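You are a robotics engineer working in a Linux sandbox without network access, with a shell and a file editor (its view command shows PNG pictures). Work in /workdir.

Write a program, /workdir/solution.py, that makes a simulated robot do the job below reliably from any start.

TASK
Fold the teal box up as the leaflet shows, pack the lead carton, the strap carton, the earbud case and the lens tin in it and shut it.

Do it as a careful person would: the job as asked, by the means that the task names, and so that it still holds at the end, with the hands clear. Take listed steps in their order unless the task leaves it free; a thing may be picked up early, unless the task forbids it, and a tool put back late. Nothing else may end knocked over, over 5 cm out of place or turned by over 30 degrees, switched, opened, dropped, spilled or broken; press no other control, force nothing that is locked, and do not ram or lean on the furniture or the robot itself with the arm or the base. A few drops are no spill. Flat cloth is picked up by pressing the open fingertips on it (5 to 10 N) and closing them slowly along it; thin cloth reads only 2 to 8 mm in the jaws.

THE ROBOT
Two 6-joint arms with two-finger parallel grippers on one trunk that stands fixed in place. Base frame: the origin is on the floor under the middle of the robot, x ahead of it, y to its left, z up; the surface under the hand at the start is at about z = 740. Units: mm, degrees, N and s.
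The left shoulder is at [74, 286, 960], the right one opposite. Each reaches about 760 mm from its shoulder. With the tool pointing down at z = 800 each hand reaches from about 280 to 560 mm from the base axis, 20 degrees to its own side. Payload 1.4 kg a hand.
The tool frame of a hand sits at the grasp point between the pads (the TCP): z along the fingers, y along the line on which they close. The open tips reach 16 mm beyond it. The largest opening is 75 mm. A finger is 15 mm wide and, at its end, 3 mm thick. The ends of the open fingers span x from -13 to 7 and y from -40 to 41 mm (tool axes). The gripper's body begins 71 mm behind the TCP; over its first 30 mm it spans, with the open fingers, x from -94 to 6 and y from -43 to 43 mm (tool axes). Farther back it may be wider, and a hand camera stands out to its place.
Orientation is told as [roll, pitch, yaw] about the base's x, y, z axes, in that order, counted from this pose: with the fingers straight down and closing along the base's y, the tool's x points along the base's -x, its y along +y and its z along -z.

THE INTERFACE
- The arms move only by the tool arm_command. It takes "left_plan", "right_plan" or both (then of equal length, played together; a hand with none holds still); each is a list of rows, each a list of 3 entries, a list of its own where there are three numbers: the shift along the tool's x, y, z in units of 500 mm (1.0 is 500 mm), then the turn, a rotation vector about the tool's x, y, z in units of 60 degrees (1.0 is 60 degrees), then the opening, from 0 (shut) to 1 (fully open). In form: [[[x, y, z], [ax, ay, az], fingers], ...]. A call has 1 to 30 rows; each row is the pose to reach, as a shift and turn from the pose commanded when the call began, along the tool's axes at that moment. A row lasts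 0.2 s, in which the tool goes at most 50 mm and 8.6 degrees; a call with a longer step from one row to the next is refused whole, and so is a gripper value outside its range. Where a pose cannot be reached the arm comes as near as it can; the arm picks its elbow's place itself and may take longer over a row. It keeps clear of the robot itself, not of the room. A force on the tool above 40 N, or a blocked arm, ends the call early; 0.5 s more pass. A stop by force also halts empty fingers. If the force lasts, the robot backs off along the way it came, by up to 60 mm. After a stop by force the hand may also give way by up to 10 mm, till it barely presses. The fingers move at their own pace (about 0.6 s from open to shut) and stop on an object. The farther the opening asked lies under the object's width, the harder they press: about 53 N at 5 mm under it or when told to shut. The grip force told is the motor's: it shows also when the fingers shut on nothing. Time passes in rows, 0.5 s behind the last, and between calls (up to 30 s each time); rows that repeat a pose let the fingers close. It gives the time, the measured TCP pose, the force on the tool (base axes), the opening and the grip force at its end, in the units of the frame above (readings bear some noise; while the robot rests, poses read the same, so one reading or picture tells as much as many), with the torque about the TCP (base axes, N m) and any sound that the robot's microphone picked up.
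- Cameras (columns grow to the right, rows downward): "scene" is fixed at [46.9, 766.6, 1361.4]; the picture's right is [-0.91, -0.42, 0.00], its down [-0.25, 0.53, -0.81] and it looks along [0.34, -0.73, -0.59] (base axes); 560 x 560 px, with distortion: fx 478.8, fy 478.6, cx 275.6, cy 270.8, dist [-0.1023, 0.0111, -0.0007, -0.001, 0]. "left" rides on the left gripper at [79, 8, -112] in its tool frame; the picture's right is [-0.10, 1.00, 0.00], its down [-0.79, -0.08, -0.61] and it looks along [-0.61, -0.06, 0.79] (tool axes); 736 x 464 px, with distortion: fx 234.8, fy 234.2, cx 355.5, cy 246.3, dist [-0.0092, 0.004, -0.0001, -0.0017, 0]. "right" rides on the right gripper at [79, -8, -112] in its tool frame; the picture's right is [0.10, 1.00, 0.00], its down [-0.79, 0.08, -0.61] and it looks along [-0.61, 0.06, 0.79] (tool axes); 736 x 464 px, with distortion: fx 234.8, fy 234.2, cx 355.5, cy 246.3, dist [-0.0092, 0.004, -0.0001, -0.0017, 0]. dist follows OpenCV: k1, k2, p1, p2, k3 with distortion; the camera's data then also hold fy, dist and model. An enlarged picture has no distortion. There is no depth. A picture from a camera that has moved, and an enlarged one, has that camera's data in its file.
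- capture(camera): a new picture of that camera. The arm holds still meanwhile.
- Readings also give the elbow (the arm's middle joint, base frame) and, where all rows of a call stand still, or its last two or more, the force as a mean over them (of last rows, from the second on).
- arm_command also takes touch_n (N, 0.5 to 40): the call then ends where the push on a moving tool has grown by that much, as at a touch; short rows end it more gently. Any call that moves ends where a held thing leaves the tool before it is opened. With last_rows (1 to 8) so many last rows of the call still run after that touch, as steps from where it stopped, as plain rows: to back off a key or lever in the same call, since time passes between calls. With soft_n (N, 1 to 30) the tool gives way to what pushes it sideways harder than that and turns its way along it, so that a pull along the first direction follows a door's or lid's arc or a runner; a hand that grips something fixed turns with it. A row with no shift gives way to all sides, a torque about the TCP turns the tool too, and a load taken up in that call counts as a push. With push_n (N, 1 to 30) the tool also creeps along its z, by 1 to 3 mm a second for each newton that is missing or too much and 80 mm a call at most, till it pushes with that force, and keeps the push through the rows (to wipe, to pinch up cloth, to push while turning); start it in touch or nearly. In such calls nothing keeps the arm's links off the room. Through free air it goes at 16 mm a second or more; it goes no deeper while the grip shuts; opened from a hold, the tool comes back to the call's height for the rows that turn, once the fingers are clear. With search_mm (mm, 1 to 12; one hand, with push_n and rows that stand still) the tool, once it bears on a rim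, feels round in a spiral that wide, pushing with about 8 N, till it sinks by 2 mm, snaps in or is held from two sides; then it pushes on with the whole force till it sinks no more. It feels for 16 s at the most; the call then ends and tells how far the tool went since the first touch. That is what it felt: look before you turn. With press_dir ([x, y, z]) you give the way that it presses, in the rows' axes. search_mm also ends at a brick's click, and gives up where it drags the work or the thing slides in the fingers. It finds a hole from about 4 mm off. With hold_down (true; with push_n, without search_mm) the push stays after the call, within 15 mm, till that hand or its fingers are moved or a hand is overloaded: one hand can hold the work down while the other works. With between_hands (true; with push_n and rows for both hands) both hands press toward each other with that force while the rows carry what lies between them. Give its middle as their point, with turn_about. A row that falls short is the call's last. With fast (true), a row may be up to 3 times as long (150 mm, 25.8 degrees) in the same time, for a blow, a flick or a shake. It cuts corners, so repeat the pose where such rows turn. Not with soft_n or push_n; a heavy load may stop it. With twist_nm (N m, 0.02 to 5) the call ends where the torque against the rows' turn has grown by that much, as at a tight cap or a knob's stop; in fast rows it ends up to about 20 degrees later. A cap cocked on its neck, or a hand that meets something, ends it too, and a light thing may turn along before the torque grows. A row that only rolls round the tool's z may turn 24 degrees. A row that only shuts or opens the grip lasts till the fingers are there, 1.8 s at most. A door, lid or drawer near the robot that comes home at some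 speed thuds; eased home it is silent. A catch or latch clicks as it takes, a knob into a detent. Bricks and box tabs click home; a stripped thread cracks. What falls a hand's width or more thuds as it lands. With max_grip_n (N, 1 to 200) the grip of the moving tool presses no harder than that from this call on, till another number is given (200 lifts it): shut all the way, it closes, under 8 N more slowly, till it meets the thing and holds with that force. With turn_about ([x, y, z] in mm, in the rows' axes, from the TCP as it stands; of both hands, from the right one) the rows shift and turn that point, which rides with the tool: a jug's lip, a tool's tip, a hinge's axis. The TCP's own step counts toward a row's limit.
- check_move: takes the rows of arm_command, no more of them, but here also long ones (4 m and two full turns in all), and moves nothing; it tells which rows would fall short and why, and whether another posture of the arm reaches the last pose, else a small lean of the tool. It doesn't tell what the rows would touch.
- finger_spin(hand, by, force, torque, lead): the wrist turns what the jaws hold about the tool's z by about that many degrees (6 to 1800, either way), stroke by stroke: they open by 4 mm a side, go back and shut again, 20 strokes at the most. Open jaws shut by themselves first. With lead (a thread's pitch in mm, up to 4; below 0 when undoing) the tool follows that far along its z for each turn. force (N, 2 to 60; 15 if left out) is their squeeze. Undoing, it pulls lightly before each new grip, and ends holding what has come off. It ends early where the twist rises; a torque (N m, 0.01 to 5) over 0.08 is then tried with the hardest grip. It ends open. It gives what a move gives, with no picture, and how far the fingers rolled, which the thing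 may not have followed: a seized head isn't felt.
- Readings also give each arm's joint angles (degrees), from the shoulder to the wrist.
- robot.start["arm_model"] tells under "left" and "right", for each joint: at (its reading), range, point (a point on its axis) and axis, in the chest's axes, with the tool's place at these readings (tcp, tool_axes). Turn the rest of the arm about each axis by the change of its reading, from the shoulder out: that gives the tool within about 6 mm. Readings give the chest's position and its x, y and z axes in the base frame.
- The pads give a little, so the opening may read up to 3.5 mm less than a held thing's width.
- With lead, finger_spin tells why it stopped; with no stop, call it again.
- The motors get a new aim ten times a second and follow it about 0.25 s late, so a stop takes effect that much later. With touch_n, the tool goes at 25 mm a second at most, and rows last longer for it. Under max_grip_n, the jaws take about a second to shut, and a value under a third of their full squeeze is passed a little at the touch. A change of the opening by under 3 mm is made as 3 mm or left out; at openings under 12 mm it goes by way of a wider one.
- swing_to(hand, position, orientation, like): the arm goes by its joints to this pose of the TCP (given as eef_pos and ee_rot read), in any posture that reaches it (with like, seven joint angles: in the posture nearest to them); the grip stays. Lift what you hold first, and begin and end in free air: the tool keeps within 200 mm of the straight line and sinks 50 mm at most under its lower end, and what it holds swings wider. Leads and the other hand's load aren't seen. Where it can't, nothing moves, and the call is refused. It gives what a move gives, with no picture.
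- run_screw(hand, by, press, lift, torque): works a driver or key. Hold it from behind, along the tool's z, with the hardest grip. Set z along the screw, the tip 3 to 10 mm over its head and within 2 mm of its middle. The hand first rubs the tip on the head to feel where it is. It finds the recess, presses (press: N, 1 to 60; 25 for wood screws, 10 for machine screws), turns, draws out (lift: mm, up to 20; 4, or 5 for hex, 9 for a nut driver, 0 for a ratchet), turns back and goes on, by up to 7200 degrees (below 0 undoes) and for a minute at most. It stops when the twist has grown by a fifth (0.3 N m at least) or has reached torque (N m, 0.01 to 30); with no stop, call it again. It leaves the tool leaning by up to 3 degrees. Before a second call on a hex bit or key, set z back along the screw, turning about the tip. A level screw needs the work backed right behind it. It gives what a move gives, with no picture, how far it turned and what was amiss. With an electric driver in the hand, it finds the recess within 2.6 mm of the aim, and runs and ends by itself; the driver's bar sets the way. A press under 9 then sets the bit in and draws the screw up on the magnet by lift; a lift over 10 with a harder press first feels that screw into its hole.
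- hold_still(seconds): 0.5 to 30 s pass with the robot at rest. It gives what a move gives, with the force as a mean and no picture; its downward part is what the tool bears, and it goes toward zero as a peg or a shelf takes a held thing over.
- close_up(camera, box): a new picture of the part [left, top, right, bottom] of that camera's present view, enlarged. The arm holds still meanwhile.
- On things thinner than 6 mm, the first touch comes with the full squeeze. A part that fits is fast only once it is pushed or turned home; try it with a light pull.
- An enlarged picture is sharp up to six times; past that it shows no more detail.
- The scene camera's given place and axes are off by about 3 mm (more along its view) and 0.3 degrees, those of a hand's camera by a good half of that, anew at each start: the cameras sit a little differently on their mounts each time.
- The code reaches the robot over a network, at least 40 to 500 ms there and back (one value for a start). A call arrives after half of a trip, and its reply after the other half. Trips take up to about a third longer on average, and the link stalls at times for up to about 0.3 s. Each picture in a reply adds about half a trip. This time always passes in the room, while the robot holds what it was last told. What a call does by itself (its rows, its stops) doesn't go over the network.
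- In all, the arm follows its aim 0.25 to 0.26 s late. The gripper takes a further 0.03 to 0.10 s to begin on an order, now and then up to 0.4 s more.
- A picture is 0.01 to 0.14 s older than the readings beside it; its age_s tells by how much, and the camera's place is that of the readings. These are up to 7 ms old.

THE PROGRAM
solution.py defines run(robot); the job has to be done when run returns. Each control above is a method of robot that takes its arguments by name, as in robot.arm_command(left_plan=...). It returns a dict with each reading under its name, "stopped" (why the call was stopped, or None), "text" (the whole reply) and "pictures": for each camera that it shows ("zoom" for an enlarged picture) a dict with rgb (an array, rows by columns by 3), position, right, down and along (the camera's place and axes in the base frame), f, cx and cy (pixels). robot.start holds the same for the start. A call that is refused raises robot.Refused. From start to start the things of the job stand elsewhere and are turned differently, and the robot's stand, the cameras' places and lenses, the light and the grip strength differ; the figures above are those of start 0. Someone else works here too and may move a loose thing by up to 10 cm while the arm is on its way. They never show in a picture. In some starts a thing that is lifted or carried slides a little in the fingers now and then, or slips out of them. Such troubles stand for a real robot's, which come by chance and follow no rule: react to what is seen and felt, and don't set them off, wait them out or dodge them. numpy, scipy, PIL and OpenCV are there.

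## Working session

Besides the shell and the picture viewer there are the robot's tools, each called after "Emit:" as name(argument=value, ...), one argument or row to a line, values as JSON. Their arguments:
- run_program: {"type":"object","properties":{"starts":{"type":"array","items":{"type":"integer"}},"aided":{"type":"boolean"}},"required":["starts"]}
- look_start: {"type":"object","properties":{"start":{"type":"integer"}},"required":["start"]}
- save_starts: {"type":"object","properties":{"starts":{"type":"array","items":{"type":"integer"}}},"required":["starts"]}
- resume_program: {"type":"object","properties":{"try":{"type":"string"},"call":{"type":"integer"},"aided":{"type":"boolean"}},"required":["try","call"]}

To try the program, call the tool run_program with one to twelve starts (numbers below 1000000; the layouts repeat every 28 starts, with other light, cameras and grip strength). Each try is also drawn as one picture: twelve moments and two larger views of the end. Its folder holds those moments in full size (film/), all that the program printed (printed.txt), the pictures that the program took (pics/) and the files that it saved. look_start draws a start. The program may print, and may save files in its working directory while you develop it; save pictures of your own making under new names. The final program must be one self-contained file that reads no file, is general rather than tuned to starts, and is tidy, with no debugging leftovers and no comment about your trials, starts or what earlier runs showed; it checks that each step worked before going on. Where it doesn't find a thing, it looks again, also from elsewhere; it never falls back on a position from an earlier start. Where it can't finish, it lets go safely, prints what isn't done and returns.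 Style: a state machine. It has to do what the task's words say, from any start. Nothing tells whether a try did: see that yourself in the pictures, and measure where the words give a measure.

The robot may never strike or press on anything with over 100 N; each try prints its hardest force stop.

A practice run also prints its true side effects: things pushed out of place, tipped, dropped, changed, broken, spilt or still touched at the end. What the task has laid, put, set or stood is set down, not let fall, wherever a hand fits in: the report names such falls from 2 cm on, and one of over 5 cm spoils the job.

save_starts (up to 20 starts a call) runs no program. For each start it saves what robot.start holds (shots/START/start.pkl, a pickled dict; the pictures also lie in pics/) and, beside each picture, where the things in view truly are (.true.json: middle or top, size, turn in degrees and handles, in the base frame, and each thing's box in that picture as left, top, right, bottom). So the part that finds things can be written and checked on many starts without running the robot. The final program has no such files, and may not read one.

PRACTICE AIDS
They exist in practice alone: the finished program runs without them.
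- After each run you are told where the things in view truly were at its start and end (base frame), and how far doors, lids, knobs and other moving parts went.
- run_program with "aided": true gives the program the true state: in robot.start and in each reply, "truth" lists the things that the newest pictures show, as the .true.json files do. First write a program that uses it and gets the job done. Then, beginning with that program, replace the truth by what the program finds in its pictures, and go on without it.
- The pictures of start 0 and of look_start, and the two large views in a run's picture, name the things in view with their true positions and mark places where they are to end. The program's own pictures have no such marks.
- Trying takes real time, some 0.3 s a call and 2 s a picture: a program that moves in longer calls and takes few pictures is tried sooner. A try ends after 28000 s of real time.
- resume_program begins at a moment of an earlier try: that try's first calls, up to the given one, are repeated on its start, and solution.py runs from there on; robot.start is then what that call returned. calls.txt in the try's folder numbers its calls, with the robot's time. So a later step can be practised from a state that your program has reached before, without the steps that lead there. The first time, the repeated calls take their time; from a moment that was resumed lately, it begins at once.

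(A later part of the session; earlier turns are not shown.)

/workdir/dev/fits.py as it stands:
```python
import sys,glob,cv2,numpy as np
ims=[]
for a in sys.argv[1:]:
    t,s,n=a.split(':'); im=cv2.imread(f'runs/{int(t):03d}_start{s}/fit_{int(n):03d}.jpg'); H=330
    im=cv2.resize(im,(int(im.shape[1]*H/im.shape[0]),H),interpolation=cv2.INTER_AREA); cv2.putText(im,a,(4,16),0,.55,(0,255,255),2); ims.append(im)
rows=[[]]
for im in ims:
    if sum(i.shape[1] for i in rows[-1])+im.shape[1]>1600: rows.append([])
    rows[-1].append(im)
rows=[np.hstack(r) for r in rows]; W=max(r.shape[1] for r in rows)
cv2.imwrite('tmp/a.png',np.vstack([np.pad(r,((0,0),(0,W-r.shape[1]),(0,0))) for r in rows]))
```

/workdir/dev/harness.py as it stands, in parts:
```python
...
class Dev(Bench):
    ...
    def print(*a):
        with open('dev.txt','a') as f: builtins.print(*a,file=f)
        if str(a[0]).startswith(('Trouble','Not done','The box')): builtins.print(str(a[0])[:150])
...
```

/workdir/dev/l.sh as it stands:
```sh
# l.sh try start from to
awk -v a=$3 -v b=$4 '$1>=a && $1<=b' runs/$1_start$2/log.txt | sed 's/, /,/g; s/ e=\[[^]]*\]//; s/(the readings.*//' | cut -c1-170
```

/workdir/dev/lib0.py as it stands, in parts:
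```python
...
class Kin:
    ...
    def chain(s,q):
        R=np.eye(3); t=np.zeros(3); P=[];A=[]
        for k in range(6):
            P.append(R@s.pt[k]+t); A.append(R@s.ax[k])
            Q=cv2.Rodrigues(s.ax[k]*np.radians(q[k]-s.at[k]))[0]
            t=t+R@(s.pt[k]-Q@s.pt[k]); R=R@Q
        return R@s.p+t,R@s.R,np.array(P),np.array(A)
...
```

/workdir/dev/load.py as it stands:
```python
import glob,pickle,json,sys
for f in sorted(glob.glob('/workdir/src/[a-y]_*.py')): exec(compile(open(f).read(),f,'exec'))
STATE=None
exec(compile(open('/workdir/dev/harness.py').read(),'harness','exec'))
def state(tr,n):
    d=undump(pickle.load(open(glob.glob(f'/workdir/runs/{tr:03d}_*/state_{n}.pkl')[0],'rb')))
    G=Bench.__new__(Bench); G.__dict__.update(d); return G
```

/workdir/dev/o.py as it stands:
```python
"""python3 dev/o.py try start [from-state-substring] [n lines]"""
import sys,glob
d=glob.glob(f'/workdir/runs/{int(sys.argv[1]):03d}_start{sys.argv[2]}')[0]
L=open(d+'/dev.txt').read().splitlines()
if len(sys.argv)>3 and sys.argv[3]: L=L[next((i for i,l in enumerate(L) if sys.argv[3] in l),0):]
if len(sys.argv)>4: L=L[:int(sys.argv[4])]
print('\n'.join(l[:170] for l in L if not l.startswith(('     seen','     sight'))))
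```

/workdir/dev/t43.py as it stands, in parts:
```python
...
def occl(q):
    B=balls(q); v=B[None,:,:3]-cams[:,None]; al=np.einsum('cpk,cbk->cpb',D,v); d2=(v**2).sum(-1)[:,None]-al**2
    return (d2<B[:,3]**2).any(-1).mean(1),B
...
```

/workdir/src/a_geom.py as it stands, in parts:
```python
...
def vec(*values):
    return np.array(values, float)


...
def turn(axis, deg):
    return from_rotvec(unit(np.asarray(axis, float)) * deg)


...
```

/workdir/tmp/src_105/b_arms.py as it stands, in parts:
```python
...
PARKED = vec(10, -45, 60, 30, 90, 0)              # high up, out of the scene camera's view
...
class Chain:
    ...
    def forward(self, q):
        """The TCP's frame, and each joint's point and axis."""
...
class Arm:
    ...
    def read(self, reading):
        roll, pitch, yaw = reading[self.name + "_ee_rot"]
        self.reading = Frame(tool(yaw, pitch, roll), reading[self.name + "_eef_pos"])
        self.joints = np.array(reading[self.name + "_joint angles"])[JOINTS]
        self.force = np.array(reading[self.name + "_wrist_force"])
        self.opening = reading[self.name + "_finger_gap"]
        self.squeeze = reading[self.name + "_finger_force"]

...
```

Emit:
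run_program(
  starts=[7,21,18],
  aided=true,
)

```text
start 7: the program ran to its end; ended at 914 s after 441 calls; force stops 0; side effects: none; picture: runs/107_start7/film.png
truly, at the start (base frame, mm): teal box middle [505.0, 202.0, 742.0], turned -168.0 degrees; lead carton middle [400.0, -324.0, 750.0], turned 105.0 degrees; teal box inside top [505.0, 200.0, 743.0], turned -168.0 degrees; strap carton middle [344.0, -96.0, 748.0], turned 17.0 degrees; earbud case middle [523.0, -173.0, 750.0], turned 165.0 degrees; lens tin middle [412.0, -215.0, 749.0], turned 24.0 degrees; yellow lead middle [387.0, -485.0, 742.0]; teal box right back ear middle [405.0, 77.0, 742.0], turned to -0.0 degrees (shut 90.0, open 0.0); teal box right side middle [384.0, 177.0, 742.0], turned to -0.0 degrees (shut 90.0, open 0.0); teal box right lid wing middle [436.0, -21.0, 741.0], turned to -0.0 degrees (shut 90.0, open 0.0); teal box right front ear middle [364.0, 278.0, 742.0], turned to -0.0 degrees (shut 90.0, open 0.0); large yellow plug middle [508.0, -509.0, 744.0], turned -90.0 degrees; small red plug middle [507.0, -571.0, 744.0], turned -90.0 degrees; teal box back wall middle [526.0, 101.0, 742.0], turned to -0.1 degrees (shut 90.0, open 0.0); small yellow plug middle [507.0, -461.0, 744.0], turned -90.0 degrees; teal box lid middle [545.0, 5.0, 741.0], turned to 0.1 degrees (shut 90.0, open 0.0)
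truly, at the end (base frame, mm): teal box middle [391.0, 141.0, 742.0], turned -5.0 degrees; lead carton middle [400.0, -324.0, 750.0], turned 105.0 degrees; teal box inside top [392.0, 143.0, 743.0], turned -5.0 degrees; strap carton middle [310.0, -234.0, 748.0], turned 1.0 degrees; earbud case middle [391.0, -232.0, 750.0], turned -179.0 degrees; lens tin middle [316.0, -297.0, 749.0], turned 125.0 degrees
truly, parts that move: teal box right back ear turns from 90 (shut) to 0 (open) degrees: -0 at the start, -9.3 to 145.9 on the way, 85.9 at the end; teal box right side turns from 90 (shut) to 0 (open) degrees: -0 at the start, -0 to 139.1 on the way, 83.2 at the end; teal box right lid wing turns from 90 (shut) to 0 (open) degrees: -0 at the start, -0 to 0.1 on the way, 0.1 at the end; teal box right front ear turns from 90 (shut) to 0 (open) degrees: -0 at the start, -9.3 to 0.1 on the way, -1.2 at the end; teal box back wall turns from 90 (shut) to 0 (open) degrees: -0.1 at the start, -1.6 to 2 on the way, 0.2 at the end; teal box lid turns from 90 (shut) to 0 (open) degrees: 0.1 at the start, -0.3 to 0.4 on the way, 0 at the end; teal box lid flap turns from 90 (shut) to 0 (open) degrees: -0 at the start, -0 to -0 on the way, 0 at the end; teal box left lid wing turns from 90 (shut) to 0 (open) degrees: -0 at the start, -0 to 0.2 on the way, 0.1 at the end
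Trouble in 'turn the box round': a move ended early: right hand out of reach, approached as far as the arm can: row 19 (row 19: the arm can't take tha
Trouble in 'turn the far back ear in': a move ended early: left hand out of reach, approached as far as the arm can: row 4 (row 4: the arm can't take 
Trouble in 'turn the far back ear in': the left hand has not got the card between its pads.
Trouble in 'turn the far back ear in': the left hand has not got the card between its pads.
Trouble in 'turn the far back ear in': a move ended early: left hand out of reach, approached as far as the arm can: row 4 (row 4: the arm can't take 
Trouble in 'turn the far back ear in': the left hand has not got the card between its pads.
The box is folded, packed and shut.

start 21: the program ran to its end; ended at 769 s after 329 calls; force stops 0; side effects: none; picture: runs/107_start21/film.png
truly, at the start (base frame, mm): teal box middle [425.0, 74.0, 742.0], turned -12.0 degrees; lead carton middle [290.0, -280.0, 750.0], turned 10.0 degrees; teal box inside top [426.0, 76.0, 743.0], turned -12.0 degrees; strap carton middle [261.0, -156.0, 748.0], turned -124.0 degrees; earbud case middle [482.0, -197.0, 750.0], turned -115.0 degrees; lens tin middle [395.0, -191.0, 749.0], turned 164.0 degrees; teal box left side middle [305.0, 98.0, 742.0], turned to -0.0 degrees (shut 90.0, open 0.0); teal box left front ear middle [284.0, -2.0, 742.0], turned to -0.0 degrees (shut 90.0, open 0.0); teal box inner wall middle [393.0, -85.0, 742.0], turned to 0.0 degrees (shut 90.0, open 0.0); teal box left back ear middle [325.0, 199.0, 742.0], turned to -0.0 degrees (shut 90.0, open 0.0); small yellow plug middle [457.0, -461.0, 744.0], turned -90.0 degrees; teal box wall top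 middle [399.0, -57.0, 742.0], turned to -0.0 degrees (shut 90.0, open 0.0); teal box front wall middle [405.0, -27.0, 742.0], turned to 0.0 degrees (shut 90.0, open 0.0); yellow lead middle [337.0, -485.0, 742.0]; large yellow plug middle [458.0, -509.0, 744.0], turned -90.0 degrees; teal box back wall middle [446.0, 175.0, 742.0], turned to -0.1 degrees (shut 90.0, open 0.0)
truly, at the end (base frame, mm): teal box middle [375.0, 129.0, 742.0], turned -6.0 degrees; lead carton middle [294.0, -281.0, 750.0], turned 13.0 degrees; teal box inside top [376.0, 130.0, 743.0], turned -6.0 degrees; strap carton middle [284.0, -353.0, 748.0], turned 179.0 degrees; earbud case middle [420.0, -243.0, 750.0], turned 179.0 degrees; lens tin middle [347.0, -248.0, 749.0], turned 169.0 degrees
truly, parts that move: teal box left side turns from 90 (shut) to 0 (open) degrees: -0 at the start, -0 to 149.3 on the way, 86.9 at the end; teal box left front ear turns from 90 (shut) to 0 (open) degrees: -0 at the start, -31.2 to 0.3 on the way, -13.1 at the end; teal box inner wall turns from 90 (shut) to 0 (open) degrees: 0 at the start, 0 to 0.8 on the way, 0.2 at the end; teal box left back ear turns from 90 (shut) to 0 (open) degrees: -0 at the start, -31.6 to 148.8 on the way, 87 at the end; teal box wall top turns from 90 (shut) to 0 (open) degrees: -0 at the start, -0.2 to 0.5 on the way, -0.1 at the end; teal box front wall turns from 90 (shut) to 0 (open) degrees: 0 at the start, -1.6 to 1.2 on the way, -0.1 at the end; teal box back wall turns from 90 (shut) to 0 (open) degrees: -0.1 at the start, -1.3 to 1.9 on the way, -0.1 at the end; teal box right front ear turns from 90 (shut) to 0 (open) degrees: -0 at the start, -39.4 to 1.1 on the way, -19 at the end
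Trouble in 'find the box': a move ended early: left hand out of reach, approached as far as the arm can: row 1 (row 1: the arm can't take that pose fr
Trouble in 'find the box': a move ended early: right hand out of reach, approached as far as the arm can: row 5 (row 5: the arm can't take that pose f
Trouble in 'fold the near side wall': the lens tin is not properly in the hand.
Trouble in 'fold the near side wall': a move ended early: left hand out of reach, approached as far as the arm can: row 4 (row 4: the arm can't take t
Trouble in 'turn the near back ear in': a move ended early: right hand out of reach, approached as far as the arm can: row 3 (row 3: the arm can't tak
Trouble in 'turn the far back ear in': a move ended early: right hand out of reach, approached as far as the arm can: row 5 (row 5: the arm can't take
Trouble in 'turn the far back ear in': a move ended early: right hand out of reach, approached as far as the arm can: row 25 (row 25: the arm can't ta
The box is folded, packed and shut.

start 18: the program ran to its end; ended at 578 s after 242 calls; force stops 0; side effects: none; picture: runs/107_start18/film.png
truly, at the start (base frame, mm): teal box middle [454.0, 106.0, 742.0], turned 170.0 degrees; lead carton middle [364.0, -331.0, 750.0], turned 145.0 degrees; teal box inside top [454.0, 105.0, 743.0], turned 170.0 degrees; strap carton middle [256.0, -303.0, 748.0], turned 67.0 degrees; earbud case middle [546.0, -336.0, 750.0], turned 54.0 degrees; lens tin middle [556.0, -248.0, 749.0], turned 50.0 degrees; teal box right back ear middle [315.0, 28.0, 742.0], turned to -0.0 degrees (shut 90.0, open 0.0); teal box right lid wing middle [308.0, -75.0, 741.0], turned to -0.0 degrees (shut 90.0, open 0.0); teal box lid flap middle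 [402.0, -184.0, 741.0], turned to -0.0 degrees (shut 90.0, open 0.0); teal box right side middle [333.0, 128.0, 742.0], turned to -0.0 degrees (shut 90.0, open 0.0); teal box back wall middle [436.0, 5.0, 742.0], turned to -0.1 degrees (shut 90.0, open 0.0); teal box lid middle [419.0, -92.0, 741.0], turned to 0.1 degrees (shut 90.0, open 0.0); yellow lead middle [337.0, -485.0, 742.0]; small yellow plug middle [457.0, -461.0, 744.0], turned -90.0 degrees; teal box right front ear middle [352.0, 229.0, 742.0], turned to -0.0 degrees (shut 90.0, open 0.0); teal box left lid wing middle [528.0, -115.0, 741.0], turned to -0.0 degrees (shut 90.0, open 0.0)
truly, at the end (base frame, mm): teal box middle [380.0, 134.0, 742.0], turned -5.0 degrees; lead carton middle [364.0, -331.0, 750.0], turned 145.0 degrees; teal box inside top [380.0, 136.0, 743.0], turned -5.0 degrees; strap carton middle [256.0, -303.0, 748.0], turned 67.0 degrees; earbud case middle [546.0, -336.0, 750.0], turned 54.0 degrees; lens tin middle [556.0, -248.0, 749.0], turned 50.0 degrees
truly, parts that move: teal box right back ear turns from 90 (shut) to 0 (open) degrees: -0 at the start, -6.3 to 148.8 on the way, 87.2 at the end; teal box right lid wing turns from 90 (shut) to 0 (open) degrees: -0 at the start, -0 to 0.7 on the way, 0.6 at the end; teal box lid flap turns from 90 (shut) to 0 (open) degrees: -0 at the start, -0 to -0 on the way, -0 at the end; teal box right side turns from 90 (shut) to 0 (open) degrees: -0 at the start, -0 to 137.1 on the way, 79.2 at the end; teal box back wall turns from 90 (shut) to 0 (open) degrees: -0.1 at the start, -2 to 1.3 on the way, 0.3 at the end; teal box lid turns from 90 (shut) to 0 (open) degrees: 0.1 at the start, -0.2 to 0.2 on the way, -0 at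 the end; teal box right front ear turns from 90 (shut) to 0 (open) degrees: -0 at the start, -6.3 to 0.5 on the way, -1.2 at the end; teal box left lid wing turns from 90 (shut) to 0 (open) degrees: -0 at the start, -0 to 0.1 on the way, 0.1 at the end
The box is folded, packed and shut.
```

```bash
cd /workdir; python3 dev/o.py 107 7; python3 dev/o.py 107 21; python3 dev/o.py 107 18; grep -h "^Trouble" runs/107_start*/dev.txt | cut -c1-600 | head -3
```

```text
== find the box [0] t=0
[3] S 0.98 [504 201] -169 err [-1. -1.] -1  | off 
[31] S 0.98 [504 201] -169 err [-0. -1.] -1  | off 
     calibrated 8 [  1.3  -0.3   1.1   0.8  -0.3  -0.9  -0.2  -0.1   1.1   3.4   2.6   2.7  -8.1 -10.5  -1.2] 1.6
[33] S 0.99 [496 190] -170 err [-1. -1.] -2  | off 
     edge 236
[35] S 0.99 [496 190] -170 err [-1. -1.] -2  | off 
== turn the box round [35] t=68
     picked 34.8 26.9
     picked 44.7 26.4
Trouble in 'turn the box round': a move ended early: right hand out of reach, approached as far as the arm can: row 19 (row 19: the arm can't take that pose from this pos
[81] S 1.00 [496 190] -170 err [-1. -1.] -2 RS=0 | off 
== turn the box round [81] t=147
     picked 37.5 26.1
     squeeze 36 6 13.8 7.0 [-2.3 -0.6 23. ]
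     rolled -2.4 14.4 [-3.1 -0.8 22.6]
[119] l 247 0.84 RS=13 | true RS=15
     taken 10.4 2.1 55.9 [-2.7  1.   1.8]
[150] S 0.93 [388 174] -13 err [-0.  2.] -1 RS=56 | off 
== fold the near side wall [150] t=278
     squeeze 36 24 14.1 7.2 [-1.3 -0.3 23.6]
     rolled -2.7 4.9 [-1.5 -0.1 20.2]
[168] l 144 0.84 LS=16 | true LS=16
     side 135 8 0
     taken 13.2 2.1 56.0 [-4.2 -0.2  6. ]
[189] S 0.88 [421 154] 30 err [-1.  1.] -1 LS=90 LFE=-14 LBE=-12 | off 
== fold the far side wall [189] t=372
[204] S 0.88 [386 161] 30 err [-1.  1.] -1  | off 
     side 135 15 8
     taken 26 2.1 55.9 [ 5.  -0.2  3.1]
[221] S 0.91 [382 162] 30 err [-1.  1.] -2 RS=78 RFE=-1 RBE=-3 | off 
== turn the near back ear in [221] t=450
[238] S 0.91 [381 132] -6 err [0. 2.] -1  | off 
     left back ear -15.0 150.0
[263] S 0.86 [386 129] -8 err [0. 2.] -1 LBE=88 | off 
== turn the far back ear in [263] t=547
Trouble in 'turn the far back ear in': a move ended early: left hand out of reach, approached as far as the arm can: row 4 (row 4: the arm can't take that pose from this 
[280] S 0.93 [385 129] -8 err [0. 3.] -1 RBE=-0 | off 
== turn the far back ear in [280] t=578
Trouble in 'turn the far back ear in': the left hand has not got the card between its pads.
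[303] S 0.70 [382 128] -7 err [0. 3.] -1 RBE=1 | off 
== turn the far back ear in [303] t=624
Trouble in 'turn the far back ear in': the left hand has not got the card between its pads.
[326] S 0.70 [382 128] -7 err [0. 2.] -1 RBE=1 | off 
== turn the far back ear in [326] t=670
Trouble in 'turn the far back ear in': a move ended early: left hand out of reach, approached as far as the arm can: row 4 (row 4: the arm can't take that pose from this 
[343] S 0.67 [382 127] -7 err [-0.  2.] -1 RBE=1 | off 
== turn the far back ear in [343] t=701
Trouble in 'turn the far back ear in': the left hand has not got the card between its pads.
[365] S 0.71 [382 127] -8 err [-0.  3.] -2 RBE=1 | off 
== fold the far side wall [365] t=745
[381] S 0.86 [383 161] 30 err [-1.  1.] -2  | off 
     side 135 15 8
     taken 26 2.1 56.1 [5.2 0.1 3.9]
[399] S 0.93 [379 161] 30 err [-0.  2.] -1 RS=83 RFE=-1 RBE=-3 | off 
== turn the far back ear in [399] t=817
[416] S 0.83 [378 135] -6 err [-0.  2.] -2  | off 
     right back ear -1.1 150.0
[441] S 0.86 [382 135] -6 err [0. 3.] -1 RBE=87 | off 
The box is folded, packed and shut.
== end [441] t=913
== find the box [0] t=0
[4] S 0.99 [422  85] -12 err [-3. 11.] 0  | off 
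Trouble in 'find the box': a move ended early: left hand out of reach, approached as far as the arm can: row 1 (row 1: the arm can't take that pose from this posture; sho
[24] S 0.99 [422  85] -12 err [-3. 11.] 0  | off 
== find the box [24] t=53
[26] S 0.99 [422  85] -12 err [-3. 11.] 0  | off 
Trouble in 'find the box': a move ended early: right hand out of reach, approached as far as the arm can: row 5 (row 5: the arm can't take that pose from this posture; sh
[46] S 0.99 [422  85] -12 err [-3. 11.] 0  | off 
== find the box [46] t=100
[48] S 1.00 [422  85] -12 err [-3. 11.] 0  | off 
[76] S 0.99 [422  85] -12 err [-3. 11.] 0  | off 
     calibrated 10 [-0.5  0.1  0.1 -0.3 -0.7 -3.   0.3 -0.4  0.4 -1.1 -0.1  4.7  6.5 -8.1  0.3] 1.4
[78] S 1.00 [428  77] -11 err [-3. 12.] 1  | off 
     edge 201
[80] S 1.00 [428  77] -11 err [-3. 12.] 1  | off 
== fold the near side wall [80] t=172
     picked 34.6 30.1
     picked 19.5 1.9
Trouble in 'fold the near side wall': the lens tin is not properly in the hand.
[122] S 0.99 [428  77] -11 err [-3. 11.] 1 LS=-0 LFE=1 LBE=1 | off 
== fold the near side wall [122] t=259
     picked 37.4 29.1
Trouble in 'fold the near side wall': a move ended early: left hand out of reach, approached as far as the arm can: row 4 (row 4: the arm can't take that pose from this p
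[151] S 0.99 [428  77] -11 err [-3. 11.] 1 LS=-0 LFE=1 LBE=1 | off 
== fold the near side wall [151] t=320
     squeeze 36 6 13.2 8.5 [-2.6 -1.  25.2]
     rolled -2.5 13.8 [-2.6  0.8 22.6]
[170] l 222 0.93 LS=16 | true LS=16
     side 135 15 0
     taken 13.8 2.1 49.6 [-3.8  1.   5.2]
[192] S 0.87 [396 157] 30 err [-4. 10.] 0 LS=90 LFE=-17 LBE=-14 | off 
== fold the far side wall [192] t=436
[208] S 0.89 [383 160] 30 err [-3. 10.] 0  | off 
     squeeze 36 0 14.5 9.9 [ 2.7 -1.3 24.2]
     rolled -3.0 7.8 [ 3.6  2.6 16.8]
[225] l 255 0.95 RS=15 | true RS=14
     side 135 15 8
     taken 11.9 2.1 50.7 [ 5.7 -0.2  4.8]
[244] S 0.91 [373 153] 29 err [-3. 10.] 0 RS=89 RFE=-17 RBE=-18 | off 
== turn the near back ear in [244] t=570
[261] S 0.97 [377 131] -6 err [-3. 10.] 0  | off 
     left back ear -12.2 150.0
Trouble in 'turn the near back ear in': a move ended early: right hand out of reach, approached as far as the arm can: row 3 (row 3: the arm can't take that pose from thi
[291] S 0.96 [381 131] -7 err [-3. 11.] 0 LBE=90 | off 
== turn the far back ear in [291] t=684
Trouble in 'turn the far back ear in': a move ended early: right hand out of reach, approached as far as the arm can: row 5 (row 5: the arm can't take that pose from this
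[300] S 0.94 [381 131] -7 err [-3. 11.] 0 RBE=-19 | off 
== turn the far back ear in [300] t=696
     right back ear -18.6 150.0
Trouble in 'turn the far back ear in': a move ended early: right hand out of reach, approached as far as the arm can: row 25 (row 25: the arm can't take that pose from th
[329] S 0.96 [379 131] -6 err [-2. 11.] 0 RBE=86 | off 
The box is folded, packed and shut.
== end [329] t=768
== find the box [0] t=0
[4] S 0.98 [456 108] 170 err [2. 3.] 0  | off 
[32] S 0.98 [456 108] 170 err [2. 3.] 0  | off 
     calibrated 10 [  1.3   0.2   0.7  -2.1  -0.4   0.5  -2.   -0.6   1.8   1.3  -1.    1.4  -3.1 -13.6  -1.7] 1.5
[34] S 0.99 [452  95] 168 err [2. 3.] -2  | off 
     edge 196
[36] S 0.98 [452  95] 168 err [2. 3.] -2  | off 
== turn the box round [36] t=77
     squeeze 36 24 11.5 10.2 [-2.  -0.8 25.8]
     rolled -9.0 0.0 [-1.7  0.  22.7]
[55] l 288 0.93 RS=9 | true RS=10
     squeeze 36 24 8.9 12.7 [-1.   0.2 25.4]
     rolled -3.9 12.5 [-2.1 -0.5 24.1]
[73] l 262 0.86 RS=17 | true RS=19
     taken 13.4 2.2 58.8 [-3.7  0.8  2.9]
[103] S 0.93 [389 179] -13 err [3. 5.] -2 RS=56 | off 
== fold the near side wall [103] t=227
     squeeze 36 18 -1.0 11.6 [-0.9 -1.2 21.8]
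     rolled -2.0 11.3 [-1.5  0.1 24.3]
[121] l 197 0.91 LS=17 | true LS=15
     side 135 8 24
     taken 11.4 1.9 58.7 [-2.7  2.4  5.9]
[142] S 0.91 [393 158] 30 err [2. 4.] -1 LS=91 LFE=-23 LBE=-27 | off 
== fold the far side wall [142] t=324
[158] S 0.94 [383 160] 30 err [2. 4.] -2  | off 
     side 135 15 8
     taken 26 2.2 59.1 [4.5 0.1 4.8]
[176] S 0.93 [378 157] 30 err [1. 4.] -2 RS=81 RFE=-1 RBE=-1 | off 
== turn the near back ear in [176] t=409
[192] S 0.90 [376 128] -6 err [3. 5.] -2  | off 
     left back ear -12.6 150.0
[217] S 1.00 [380 127] -7 err [3. 5.] -2 LBE=93 | off 
== turn the far back ear in [217] t=512
     right back ear 15.0 150.0
[242] S 1.00 [380 127] -7 err [3. 5.] -2 RBE=91 | off 
The box is folded, packed and shut.
== end [242] t=577
Trouble in 'find the box': a move ended early: left hand out of reach, approached as far as the arm can: row 1 (row 1: the arm can't take that pose from this posture; short by 24.0 mm and 3.0 degrees).
Trouble in 'find the box': a move ended early: right hand out of reach, approached as far as the arm can: row 5 (row 5: the arm can't take that pose from this posture; short by 16.0 mm and 2.0 degrees).
Trouble in 'fold the near side wall': the lens tin is not properly in the hand.
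```

```bash
cd /workdir && cat dev/t43.py; grep PARKED tmp/src_104/*.py | head -2; sh dev/l.sh 107 7 263 303; sed -n '/\[80\] S/,/\[122\]/p' runs/107_start21/dev.txt | cut -c1-150;  sh dev/l.sh 107 21 98 116; python3 dev/fits.py 107:7:263 107:7:280 107:7:303 107:7:296
```

```text
exec(open('/workdir/dev/load.py').read())
S=pickle.load(open('shots/0/start.pkl','rb')); A=Arm('left',S)
cams=np.array([pickle.load(open(f,'rb'))['pictures']['scene']['position'] for f in sorted(glob.glob('shots/*/start.pkl'))]); cams[:,1]=abs(cams[:,1])
rng=np.random.default_rng(0); cams=np.r_[cams,cams+rng.normal(0,1,cams.shape)*(40,60,60)]
pts=np.array([(x,y,z) for x in range(240,641,50) for y in range(-450,451,50) for z in (760,)],float)
def balls(q):
    tcp,p,_=A.chain.forward(q); segs=[(p[1],p[2],55),(p[2],p[3],55),(p[3],tcp(vec(0,0,-70)),55),(tcp(vec(0,0,-70)),tcp.t,40),(tcp(vec(0,0,-112)),tcp(vec(79,0,-112)),25),(tcp(vec(0,0,-85)),tcp(vec(-70,0,-85)),35)]
    return np.array([(*(a+(b-a)*s),r) for a,b,r in segs for s in np.linspace(0,1,int(np.linalg.norm(b-a)/50)+2)])
D=pts[None]-cams[:,None]; D/=np.linalg.norm(D,axis=2,keepdims=True)
def occl(q):
    B=balls(q); v=B[None,:,:3]-cams[:,None]; al=np.einsum('cpk,cbk->cpb',D,v); d2=(v**2).sum(-1)[:,None]-al**2
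    return (d2<B[:,3]**2).any(-1).mean(1),B
if __name__=='__main__':
  o,_=occl(PARKED); print('now',np.percentile(o,[50,75,90,100]).round(2)*100)
  R=[]
  for q in product((-60,-30,0,20,45,70),(-75,-60,-40,-20,0),(35,60,90,120,150),(-40,0,40,80),(90,),(0,)):
    q=vec(*q); o,B=occl(q)
    if (B[6:,2]-B[6:,3]).min()<930 or (B[:,1]-B[:,3]).min()<10: continue
    R.append((o.mean()+o.max()/4,q,np.percentile(o,[50,75,90,100])*100,A.chain.forward(q)[0].t,B[:,0].min()))
  for lim in (-400,-150,-60):
    for r in sorted((r for r in R if r[4]>lim),key=lambda r:r[0])[:5]: print(lim,r[1],r[2],r[3].round(),round(r[4]))
tmp/src_104/b_arms.py:PARKED = vec(20, -20, 75, 30, 90, 0)              # high up, out of the scene camera's view
tmp/src_104/d_bench.py:        steps = {arm: arm.by_joints(PARKED, arm.gap) for arm in arms if np.abs(arm.aim - PARKED).max() > 1}
265 r n=30 p=[387.5,-52.5,860.0] r=[-2.3,-26.2,85.9] F=[0.9,0.1,0.8] g=0.0,43.8 q=[ 34  24 103  34  71 -48]  
266 r n=1 p=[387.4,-51.9,851.3] r=[-2.8,-26.6,86.8] F=[0.0,0.5,1.0] g=0.0,42.7 q=[ 34  25 105  31  71 -49]  
268 r n=5 p=[389.9,-16.5,778.6] r=[-2.8,-26.8,87.3] F=[-2.3,-2.2,0.9] g=0.0,43.3 q=[ 38  37 104  18  72 -46]  
269 r n=10 p=[390.9,-14.8,765.6] r=[-3.3,-27.2,87.2] F=[0.1,-1.0,10.8] g=0.0,43.0 q=[ 38  39 105  15  72 -45]  
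270 r n=1 p=[390.8,-14.9,765.2] r=[-3.2,-27.1,87.2] F=[-0.1,-1.1,12.7] g=0.0,42.9 q=[ 38  39 105  15  72 -45]  
271 l n=25 p=[224.1,278.1,1503.6] r=[164.9,-60.6,-172.5] F=[-0.5,0.0,0.4] g=44.1,0.0 q=[  1 -33  60  35  82  -4]  
272 r n=6 p=[387.3,-33.8,818.0] r=[-3.1,-27.2,87.3] F=[1.1,1.3,-1.1] g=0.0,43.4 q=[ 36  30 106  24  71 -47]  
273 r n=8 p=[390.0,-32.7,991.4] r=[-4.3,-28.2,88.0] F=[-0.3,-0.2,-1.2] g=0.0,43.5 q=[ 36  20  79  59  71 -48]  
274 r n=23 p=[86.2,-297.6,1542.0] r=[-180.0,-43.6,-170.1] F=[1.0,-1.7,0.7] g=0.0,43.1 q=[ 11 -45  58  31  91  -1]  
276 l n=4 p=[222.6,268.5,1502.1] r=[162.6,-60.7,-173.6] F=[0.3,0.4,-1.0] g=66.0,0.2 q=[ -2 -33  60  35  77  -2]  
277 l n=4 p=[91.1,291.5,1536.3] r=[179.2,-45.3,168.3] F=[-0.5,-0.6,1.1] g=66.0,0.2 q=[ 12 -45  58  32  89   0]  
282 r n=30 p=[383.4,-54.4,860.0] r=[-2.1,-26.3,85.8] F=[0.5,0.0,1.8] g=0.0,43.0 q=[ 34  24 104  33  71 -48]  
283 r n=1 p=[383.9,-53.6,852.1] r=[-2.7,-26.7,86.6] F=[-0.2,-0.8,0.8] g=0.0,43.1 q=[ 34  24 106  31  71 -49]  
285 r n=4 p=[388.9,-17.8,779.7] r=[-2.5,-26.7,86.8] F=[-3.3,-1.5,1.8] g=0.0,43.1 q=[ 38  37 104  18  72 -45]  
286 r n=10 p=[389.4,-16.5,765.3] r=[-2.9,-26.9,86.8] F=[1.2,-0.5,10.1] g=0.0,43.4 q=[ 38  39 105  15  72 -45]  
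287 r n=1 p=[389.2,-17.0,764.9] r=[-2.9,-26.9,86.8] F=[-1.1,-1.1,12.7] g=0.0,42.9 q=[ 38  39 105  15  72 -45]  
288 l n=25 p=[486.2,242.6,880.1] r=[-8.2,-4.8,-66.0] F=[-3.3,0.4,-1.0] g=44.1,0.0 q=[  9  49  57  78  82 -57]  
289 l n=3 p=[501.0,241.5,840.9] r=[-8.2,-5.2,-66.8] F=[-5.8,1.1,-0.6] g=44.1,0.1 q=[  9  55  56  74  81 -58]  
291 l n=3 p=[509.3,236.4,795.9] r=[-5.8,-6.6,-66.5] F=[2.8,1.1,4.4] g=44.1,0.2 q=[ 10  56  63  62  81 -58]  
292 l n=2 p=[510.9,235.6,793.5] r=[-5.4,-6.9,-66.6] F=[0.9,2.2,6.5] g=44.1,1.6 q=[ 10  56  63  61  81 -57]  
293 l n=3 p=[494.2,234.9,787.6] r=[-9.0,-5.0,-66.1] F=[-0.4,0.6,1.3] g=0.0,40.2 q=[ 10  57  64  64  81 -57]  
294 r n=6 p=[383.9,-35.8,816.5] r=[-2.6,-26.5,86.9] F=[0.4,0.9,-1.2] g=0.0,42.8 q=[ 36  30 106  24  72 -47]  
295 r n=8 p=[388.4,-33.3,991.4] r=[-4.0,-27.6,87.8] F=[-1.7,-0.1,-1.6] g=0.0,43.4 q=[ 36  20  79  60  71 -47]  
296 r n=23 p=[225.3,-251.4,1486.5] r=[-161.2,-63.0,177.6] F=[0.2,0.0,-0.8] g=0.0,42.8 q=[ 27 -34  63  36  98 -13]  
298 l n=5 p=[501.0,241.2,840.7] r=[-9.1,-4.9,-66.5] F=[0.0,-1.4,-2.0] g=0.0,40.3 q=[  9  56  54  75  81 -58]  
299 l n=26 p=[92.3,294.9,1536.2] r=[179.9,-44.6,169.7] F=[-0.2,1.1,0.6] g=0.0,40.5 q=[ 11 -46  60  30  90   0]  
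301 r n=6 p=[86.4,-296.1,1539.5] r=[-179.5,-43.4,-170.8] F=[-0.5,-0.7,0.0] g=0.0,42.7 q=[ 10 -46  60  30  90  -1]  
[80] S 1.00 [428  77] -11 err [-3. 12.] 1  | off 
== fold the near side wall [80] t=172
     seen earb 0.99 stra 0.97 lens 0.97 lead 0.97 lens 0.78 earb 0.74
     sight strap carton 94.3 [-2.5  4.3  0. ]
     sight strap carton 95.6 [-0.1 -1.2  0. ]
     picked 34.6 30.1
     seen earb 0.98 lens 0.97 lead 0.96 stra 0.92 lens 0.78 earb 0.74
     sight lens tin 96.9 [-4.9 -1.8  0. ]
     sight lens tin 71.6 [-38.3 -53.7   0. ]
     sight lens tin 95.5 [-0.6 -2.   0. ]
     picked 19.5 1.9
Trouble in 'fold the near side wall': the lens tin is not properly in the hand.
[122] S 0.99 [428  77] -11 err [-3. 11.] 1 LS=-0 LFE=1 LBE=1 | off 
98 r n=3 p=[295.4,-355.5,879.0] r=[-0.7,-11.1,3.9] F=[-0.6,-0.1,-0.7] g=44.7,0.2 q=[-12  -3 130  42  88 -16]  
99 r n=27 p=[83.4,-298.1,1543.2] r=[179.4,-42.6,-170.2] F=[-0.5,0.6,0.4] g=44.7,0.0 q=[ 10 -46  59  29  91   0]  
101 r n=30 p=[437.3,-177.8,964.5] r=[15.6,-11.2,-66.8] F=[-0.6,-0.5,0.2] g=74.6,0.1 q=[15 13 94 55 99 79]  
102 r n=5 p=[392.6,-189.8,874.4] r=[-2.5,-10.4,-76.6] F=[0.3,-1.5,0.6] g=74.6,0.1 q=[ 16  23 100  60 100  93]  
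103 r n=3 p=[389.5,-189.2,825.5] r=[-2.7,-10.4,-76.6] F=[-0.7,-0.2,1.3] g=74.6,0.1 q=[ 16  27 106  50 100  94]  
105 r n=2 p=[385.4,-190.4,793.8] r=[-2.7,-10.4,-76.6] F=[0.3,-0.4,1.7] g=74.6,0.0 q=[ 16  30 110  43 100  94]  
106 r n=2 p=[389.5,-189.3,794.0] r=[-1.7,-10.4,-76.8] F=[3.5,0.4,-0.8] g=74.6,0.0 q=[ 16  30 110  42 100  94]  
108 r n=4 p=[348.2,-241.3,795.2] r=[-2.1,-10.4,-76.9] F=[2.4,1.6,-1.3] g=74.6,0.0 q=[  9  21 124  36 100  86]  
109 r n=2 p=[353.6,-241.2,796.8] r=[-1.1,-9.7,-76.3] F=[0.3,1.1,-1.7] g=74.6,0.1 q=[  8  21 124  36 100  85]  
111 r n=6 p=[345.4,-239.6,772.6] r=[-2.3,-8.6,-75.9] F=[-1.0,-0.3,15.5] g=67.6,0.3 q=[  8  24 126  31  99  85]  
112 r n=2 p=[345.9,-239.6,771.4] r=[-3.1,-8.4,-75.5] F=[-2.1,1.3,28.9] g=67.8,0.4 q=[  8  25 125  32  99  84]  
113 r n=6 p=[345.6,-238.5,772.3] r=[-2.5,-8.2,-75.1] F=[-1.6,-1.5,18.0] g=19.5,1.9 q=[  8  24 126  31  98  84]  
114 r n=4 p=[350.6,-236.4,773.9] r=[-1.5,-8.0,-75.5] F=[0.9,-0.3,-0.3] g=41.2,0.1 q=[  8  24 126  31  98  84]  
115 r n=5 p=[348.6,-230.7,831.7] r=[-1.6,-7.9,-75.5] F=[0.1,-1.0,-2.4] g=41.2,0.2 q=[ 10  16 121  44  98  85]  
116 r n=8 p=[350.3,-230.4,988.7] r=[-0.9,-8.0,-75.8] F=[0.6,-0.5,-1.6] g=41.2,0.2 q=[10  7 95 79 98 86]  [ WARN:0@0.063] global loadsave.cpp:275 findDecoder imread_('runs/107_start7/fit_296.jpg'): can't open/read file: check file path/integrity
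Traceback (most recent call last):
  File "/workdir/dev/fits.py", line 5, in <module>
    im=cv2.resize(im,(int(im.shape[1]*H/im.shape[0]),H),interpolation=cv2.INTER_AREA); cv2.putText(im,a,(4,16),0,.55,(0,255,255),2); ims.append(im)
                          ^^^^^^^^
AttributeError: 'NoneType' object has no attribute 'shape'
```

```bash
cd /workdir && cat > dev/t46.py <<'E'
__name__='x'; exec(open('/workdir/dev/t43.py').read())
def radial(q):
    tcp,p,ax=A.chain.forward(q); out=turn(W,-q[0])@U
    return (p[5]-p[0])@out,(p[4]-p[0])@out
for q in (PARKED,vec(20,-20,75,30,90,0)): print(q,radial(q),np.percentile(occl(q)[0],[50,75,90,100])*100)
R=[]
for q in product((-70,-45,-20,0,20,45),(-60,-45,-30,-15,0),(35,60,85,110,135),(-40,0,40,80),(90,),(0,)):
    q=vec(*q)
    if min(radial(q))<70: continue
    o,B=occl(q)
    if (B[6:,2]-B[6:,3]).min()<980 or (B[:,1]-B[:,3]).min()<10: continue
    R.append((o.mean()+o.max()/4,q,np.percentile(o,[50,75,90,100])*100,A.chain.forward(q)[0].t,B[:,0].min(),radial(q)))
for r in sorted(R,key=lambda r:r[0])[:10]: print(r[1],r[2],r[3].round(),round(r[4]),np.round(r[5]))
E
python3 dev/t46.py
```

```text
[ 10. -45.  60.  30.  90.   0.] (np.float64(-83.9703208831846), np.float64(-136.83537927211165)) [0.  0.  0.  3.5]
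[ 20. -20.  75.  30.  90.   0.] (np.float64(204.85857709339427), np.float64(166.2744480689699)) [ 0.   7.2 18.4 38. ]
[ 45. -15.  60.   0.  90.   0.] [ 0.   0.   5.3 12.9] [ 261.   99. 1570.] 26 [160. 107.]
[ 45. -30.  85.   0.  90.   0.] [ 0.   0.   5.3 13.5] [ 256.  105. 1480.] -19 [144.  92.]
[ 45. -15.  60.  40.  90.   0.] [ 0.   0.1  5.3 15.2] [ 290.   70. 1408.] 26 [191. 153.]
[ 45. -15.  85. -40.  90.   0.] [ 0.   1.2  9.6 17. ] [ 286.   74. 1541.] 26 [216. 164.]
[ 45. -15.  60.  80.  90.   0.] [ 0.   3.1 10.2 15.8] [ 240.  120. 1257.] 26 [172. 166.]
[45.  0. 35.  0. 90.  0.] [ 0.   1.3  8.8 18.1] [ 262.   98. 1631.] 74 [174. 121.]
[ 45. -45. 110.   0.  90.   0.] [ 0.   1.3  9.4 18.1] [ 248.  112. 1366.] -58 [129.  80.]
[ 45. -45. 110.  80.  90.   0.] [ 0.   2.5  7.9 18.7] [ 153.  207. 1083.] -58 [ 93. 105.]
[45.  0. 35. 80. 90.  0.] [ 0.   2.6  9.6 18.1] [ 280.   80. 1318.] 74 [210. 195.]
[ 45. -30.  85.  40.  90.   0.] [ 0.   1.2  7.9 20.5] [ 265.   95. 1314.] -19 [163. 131.]
```

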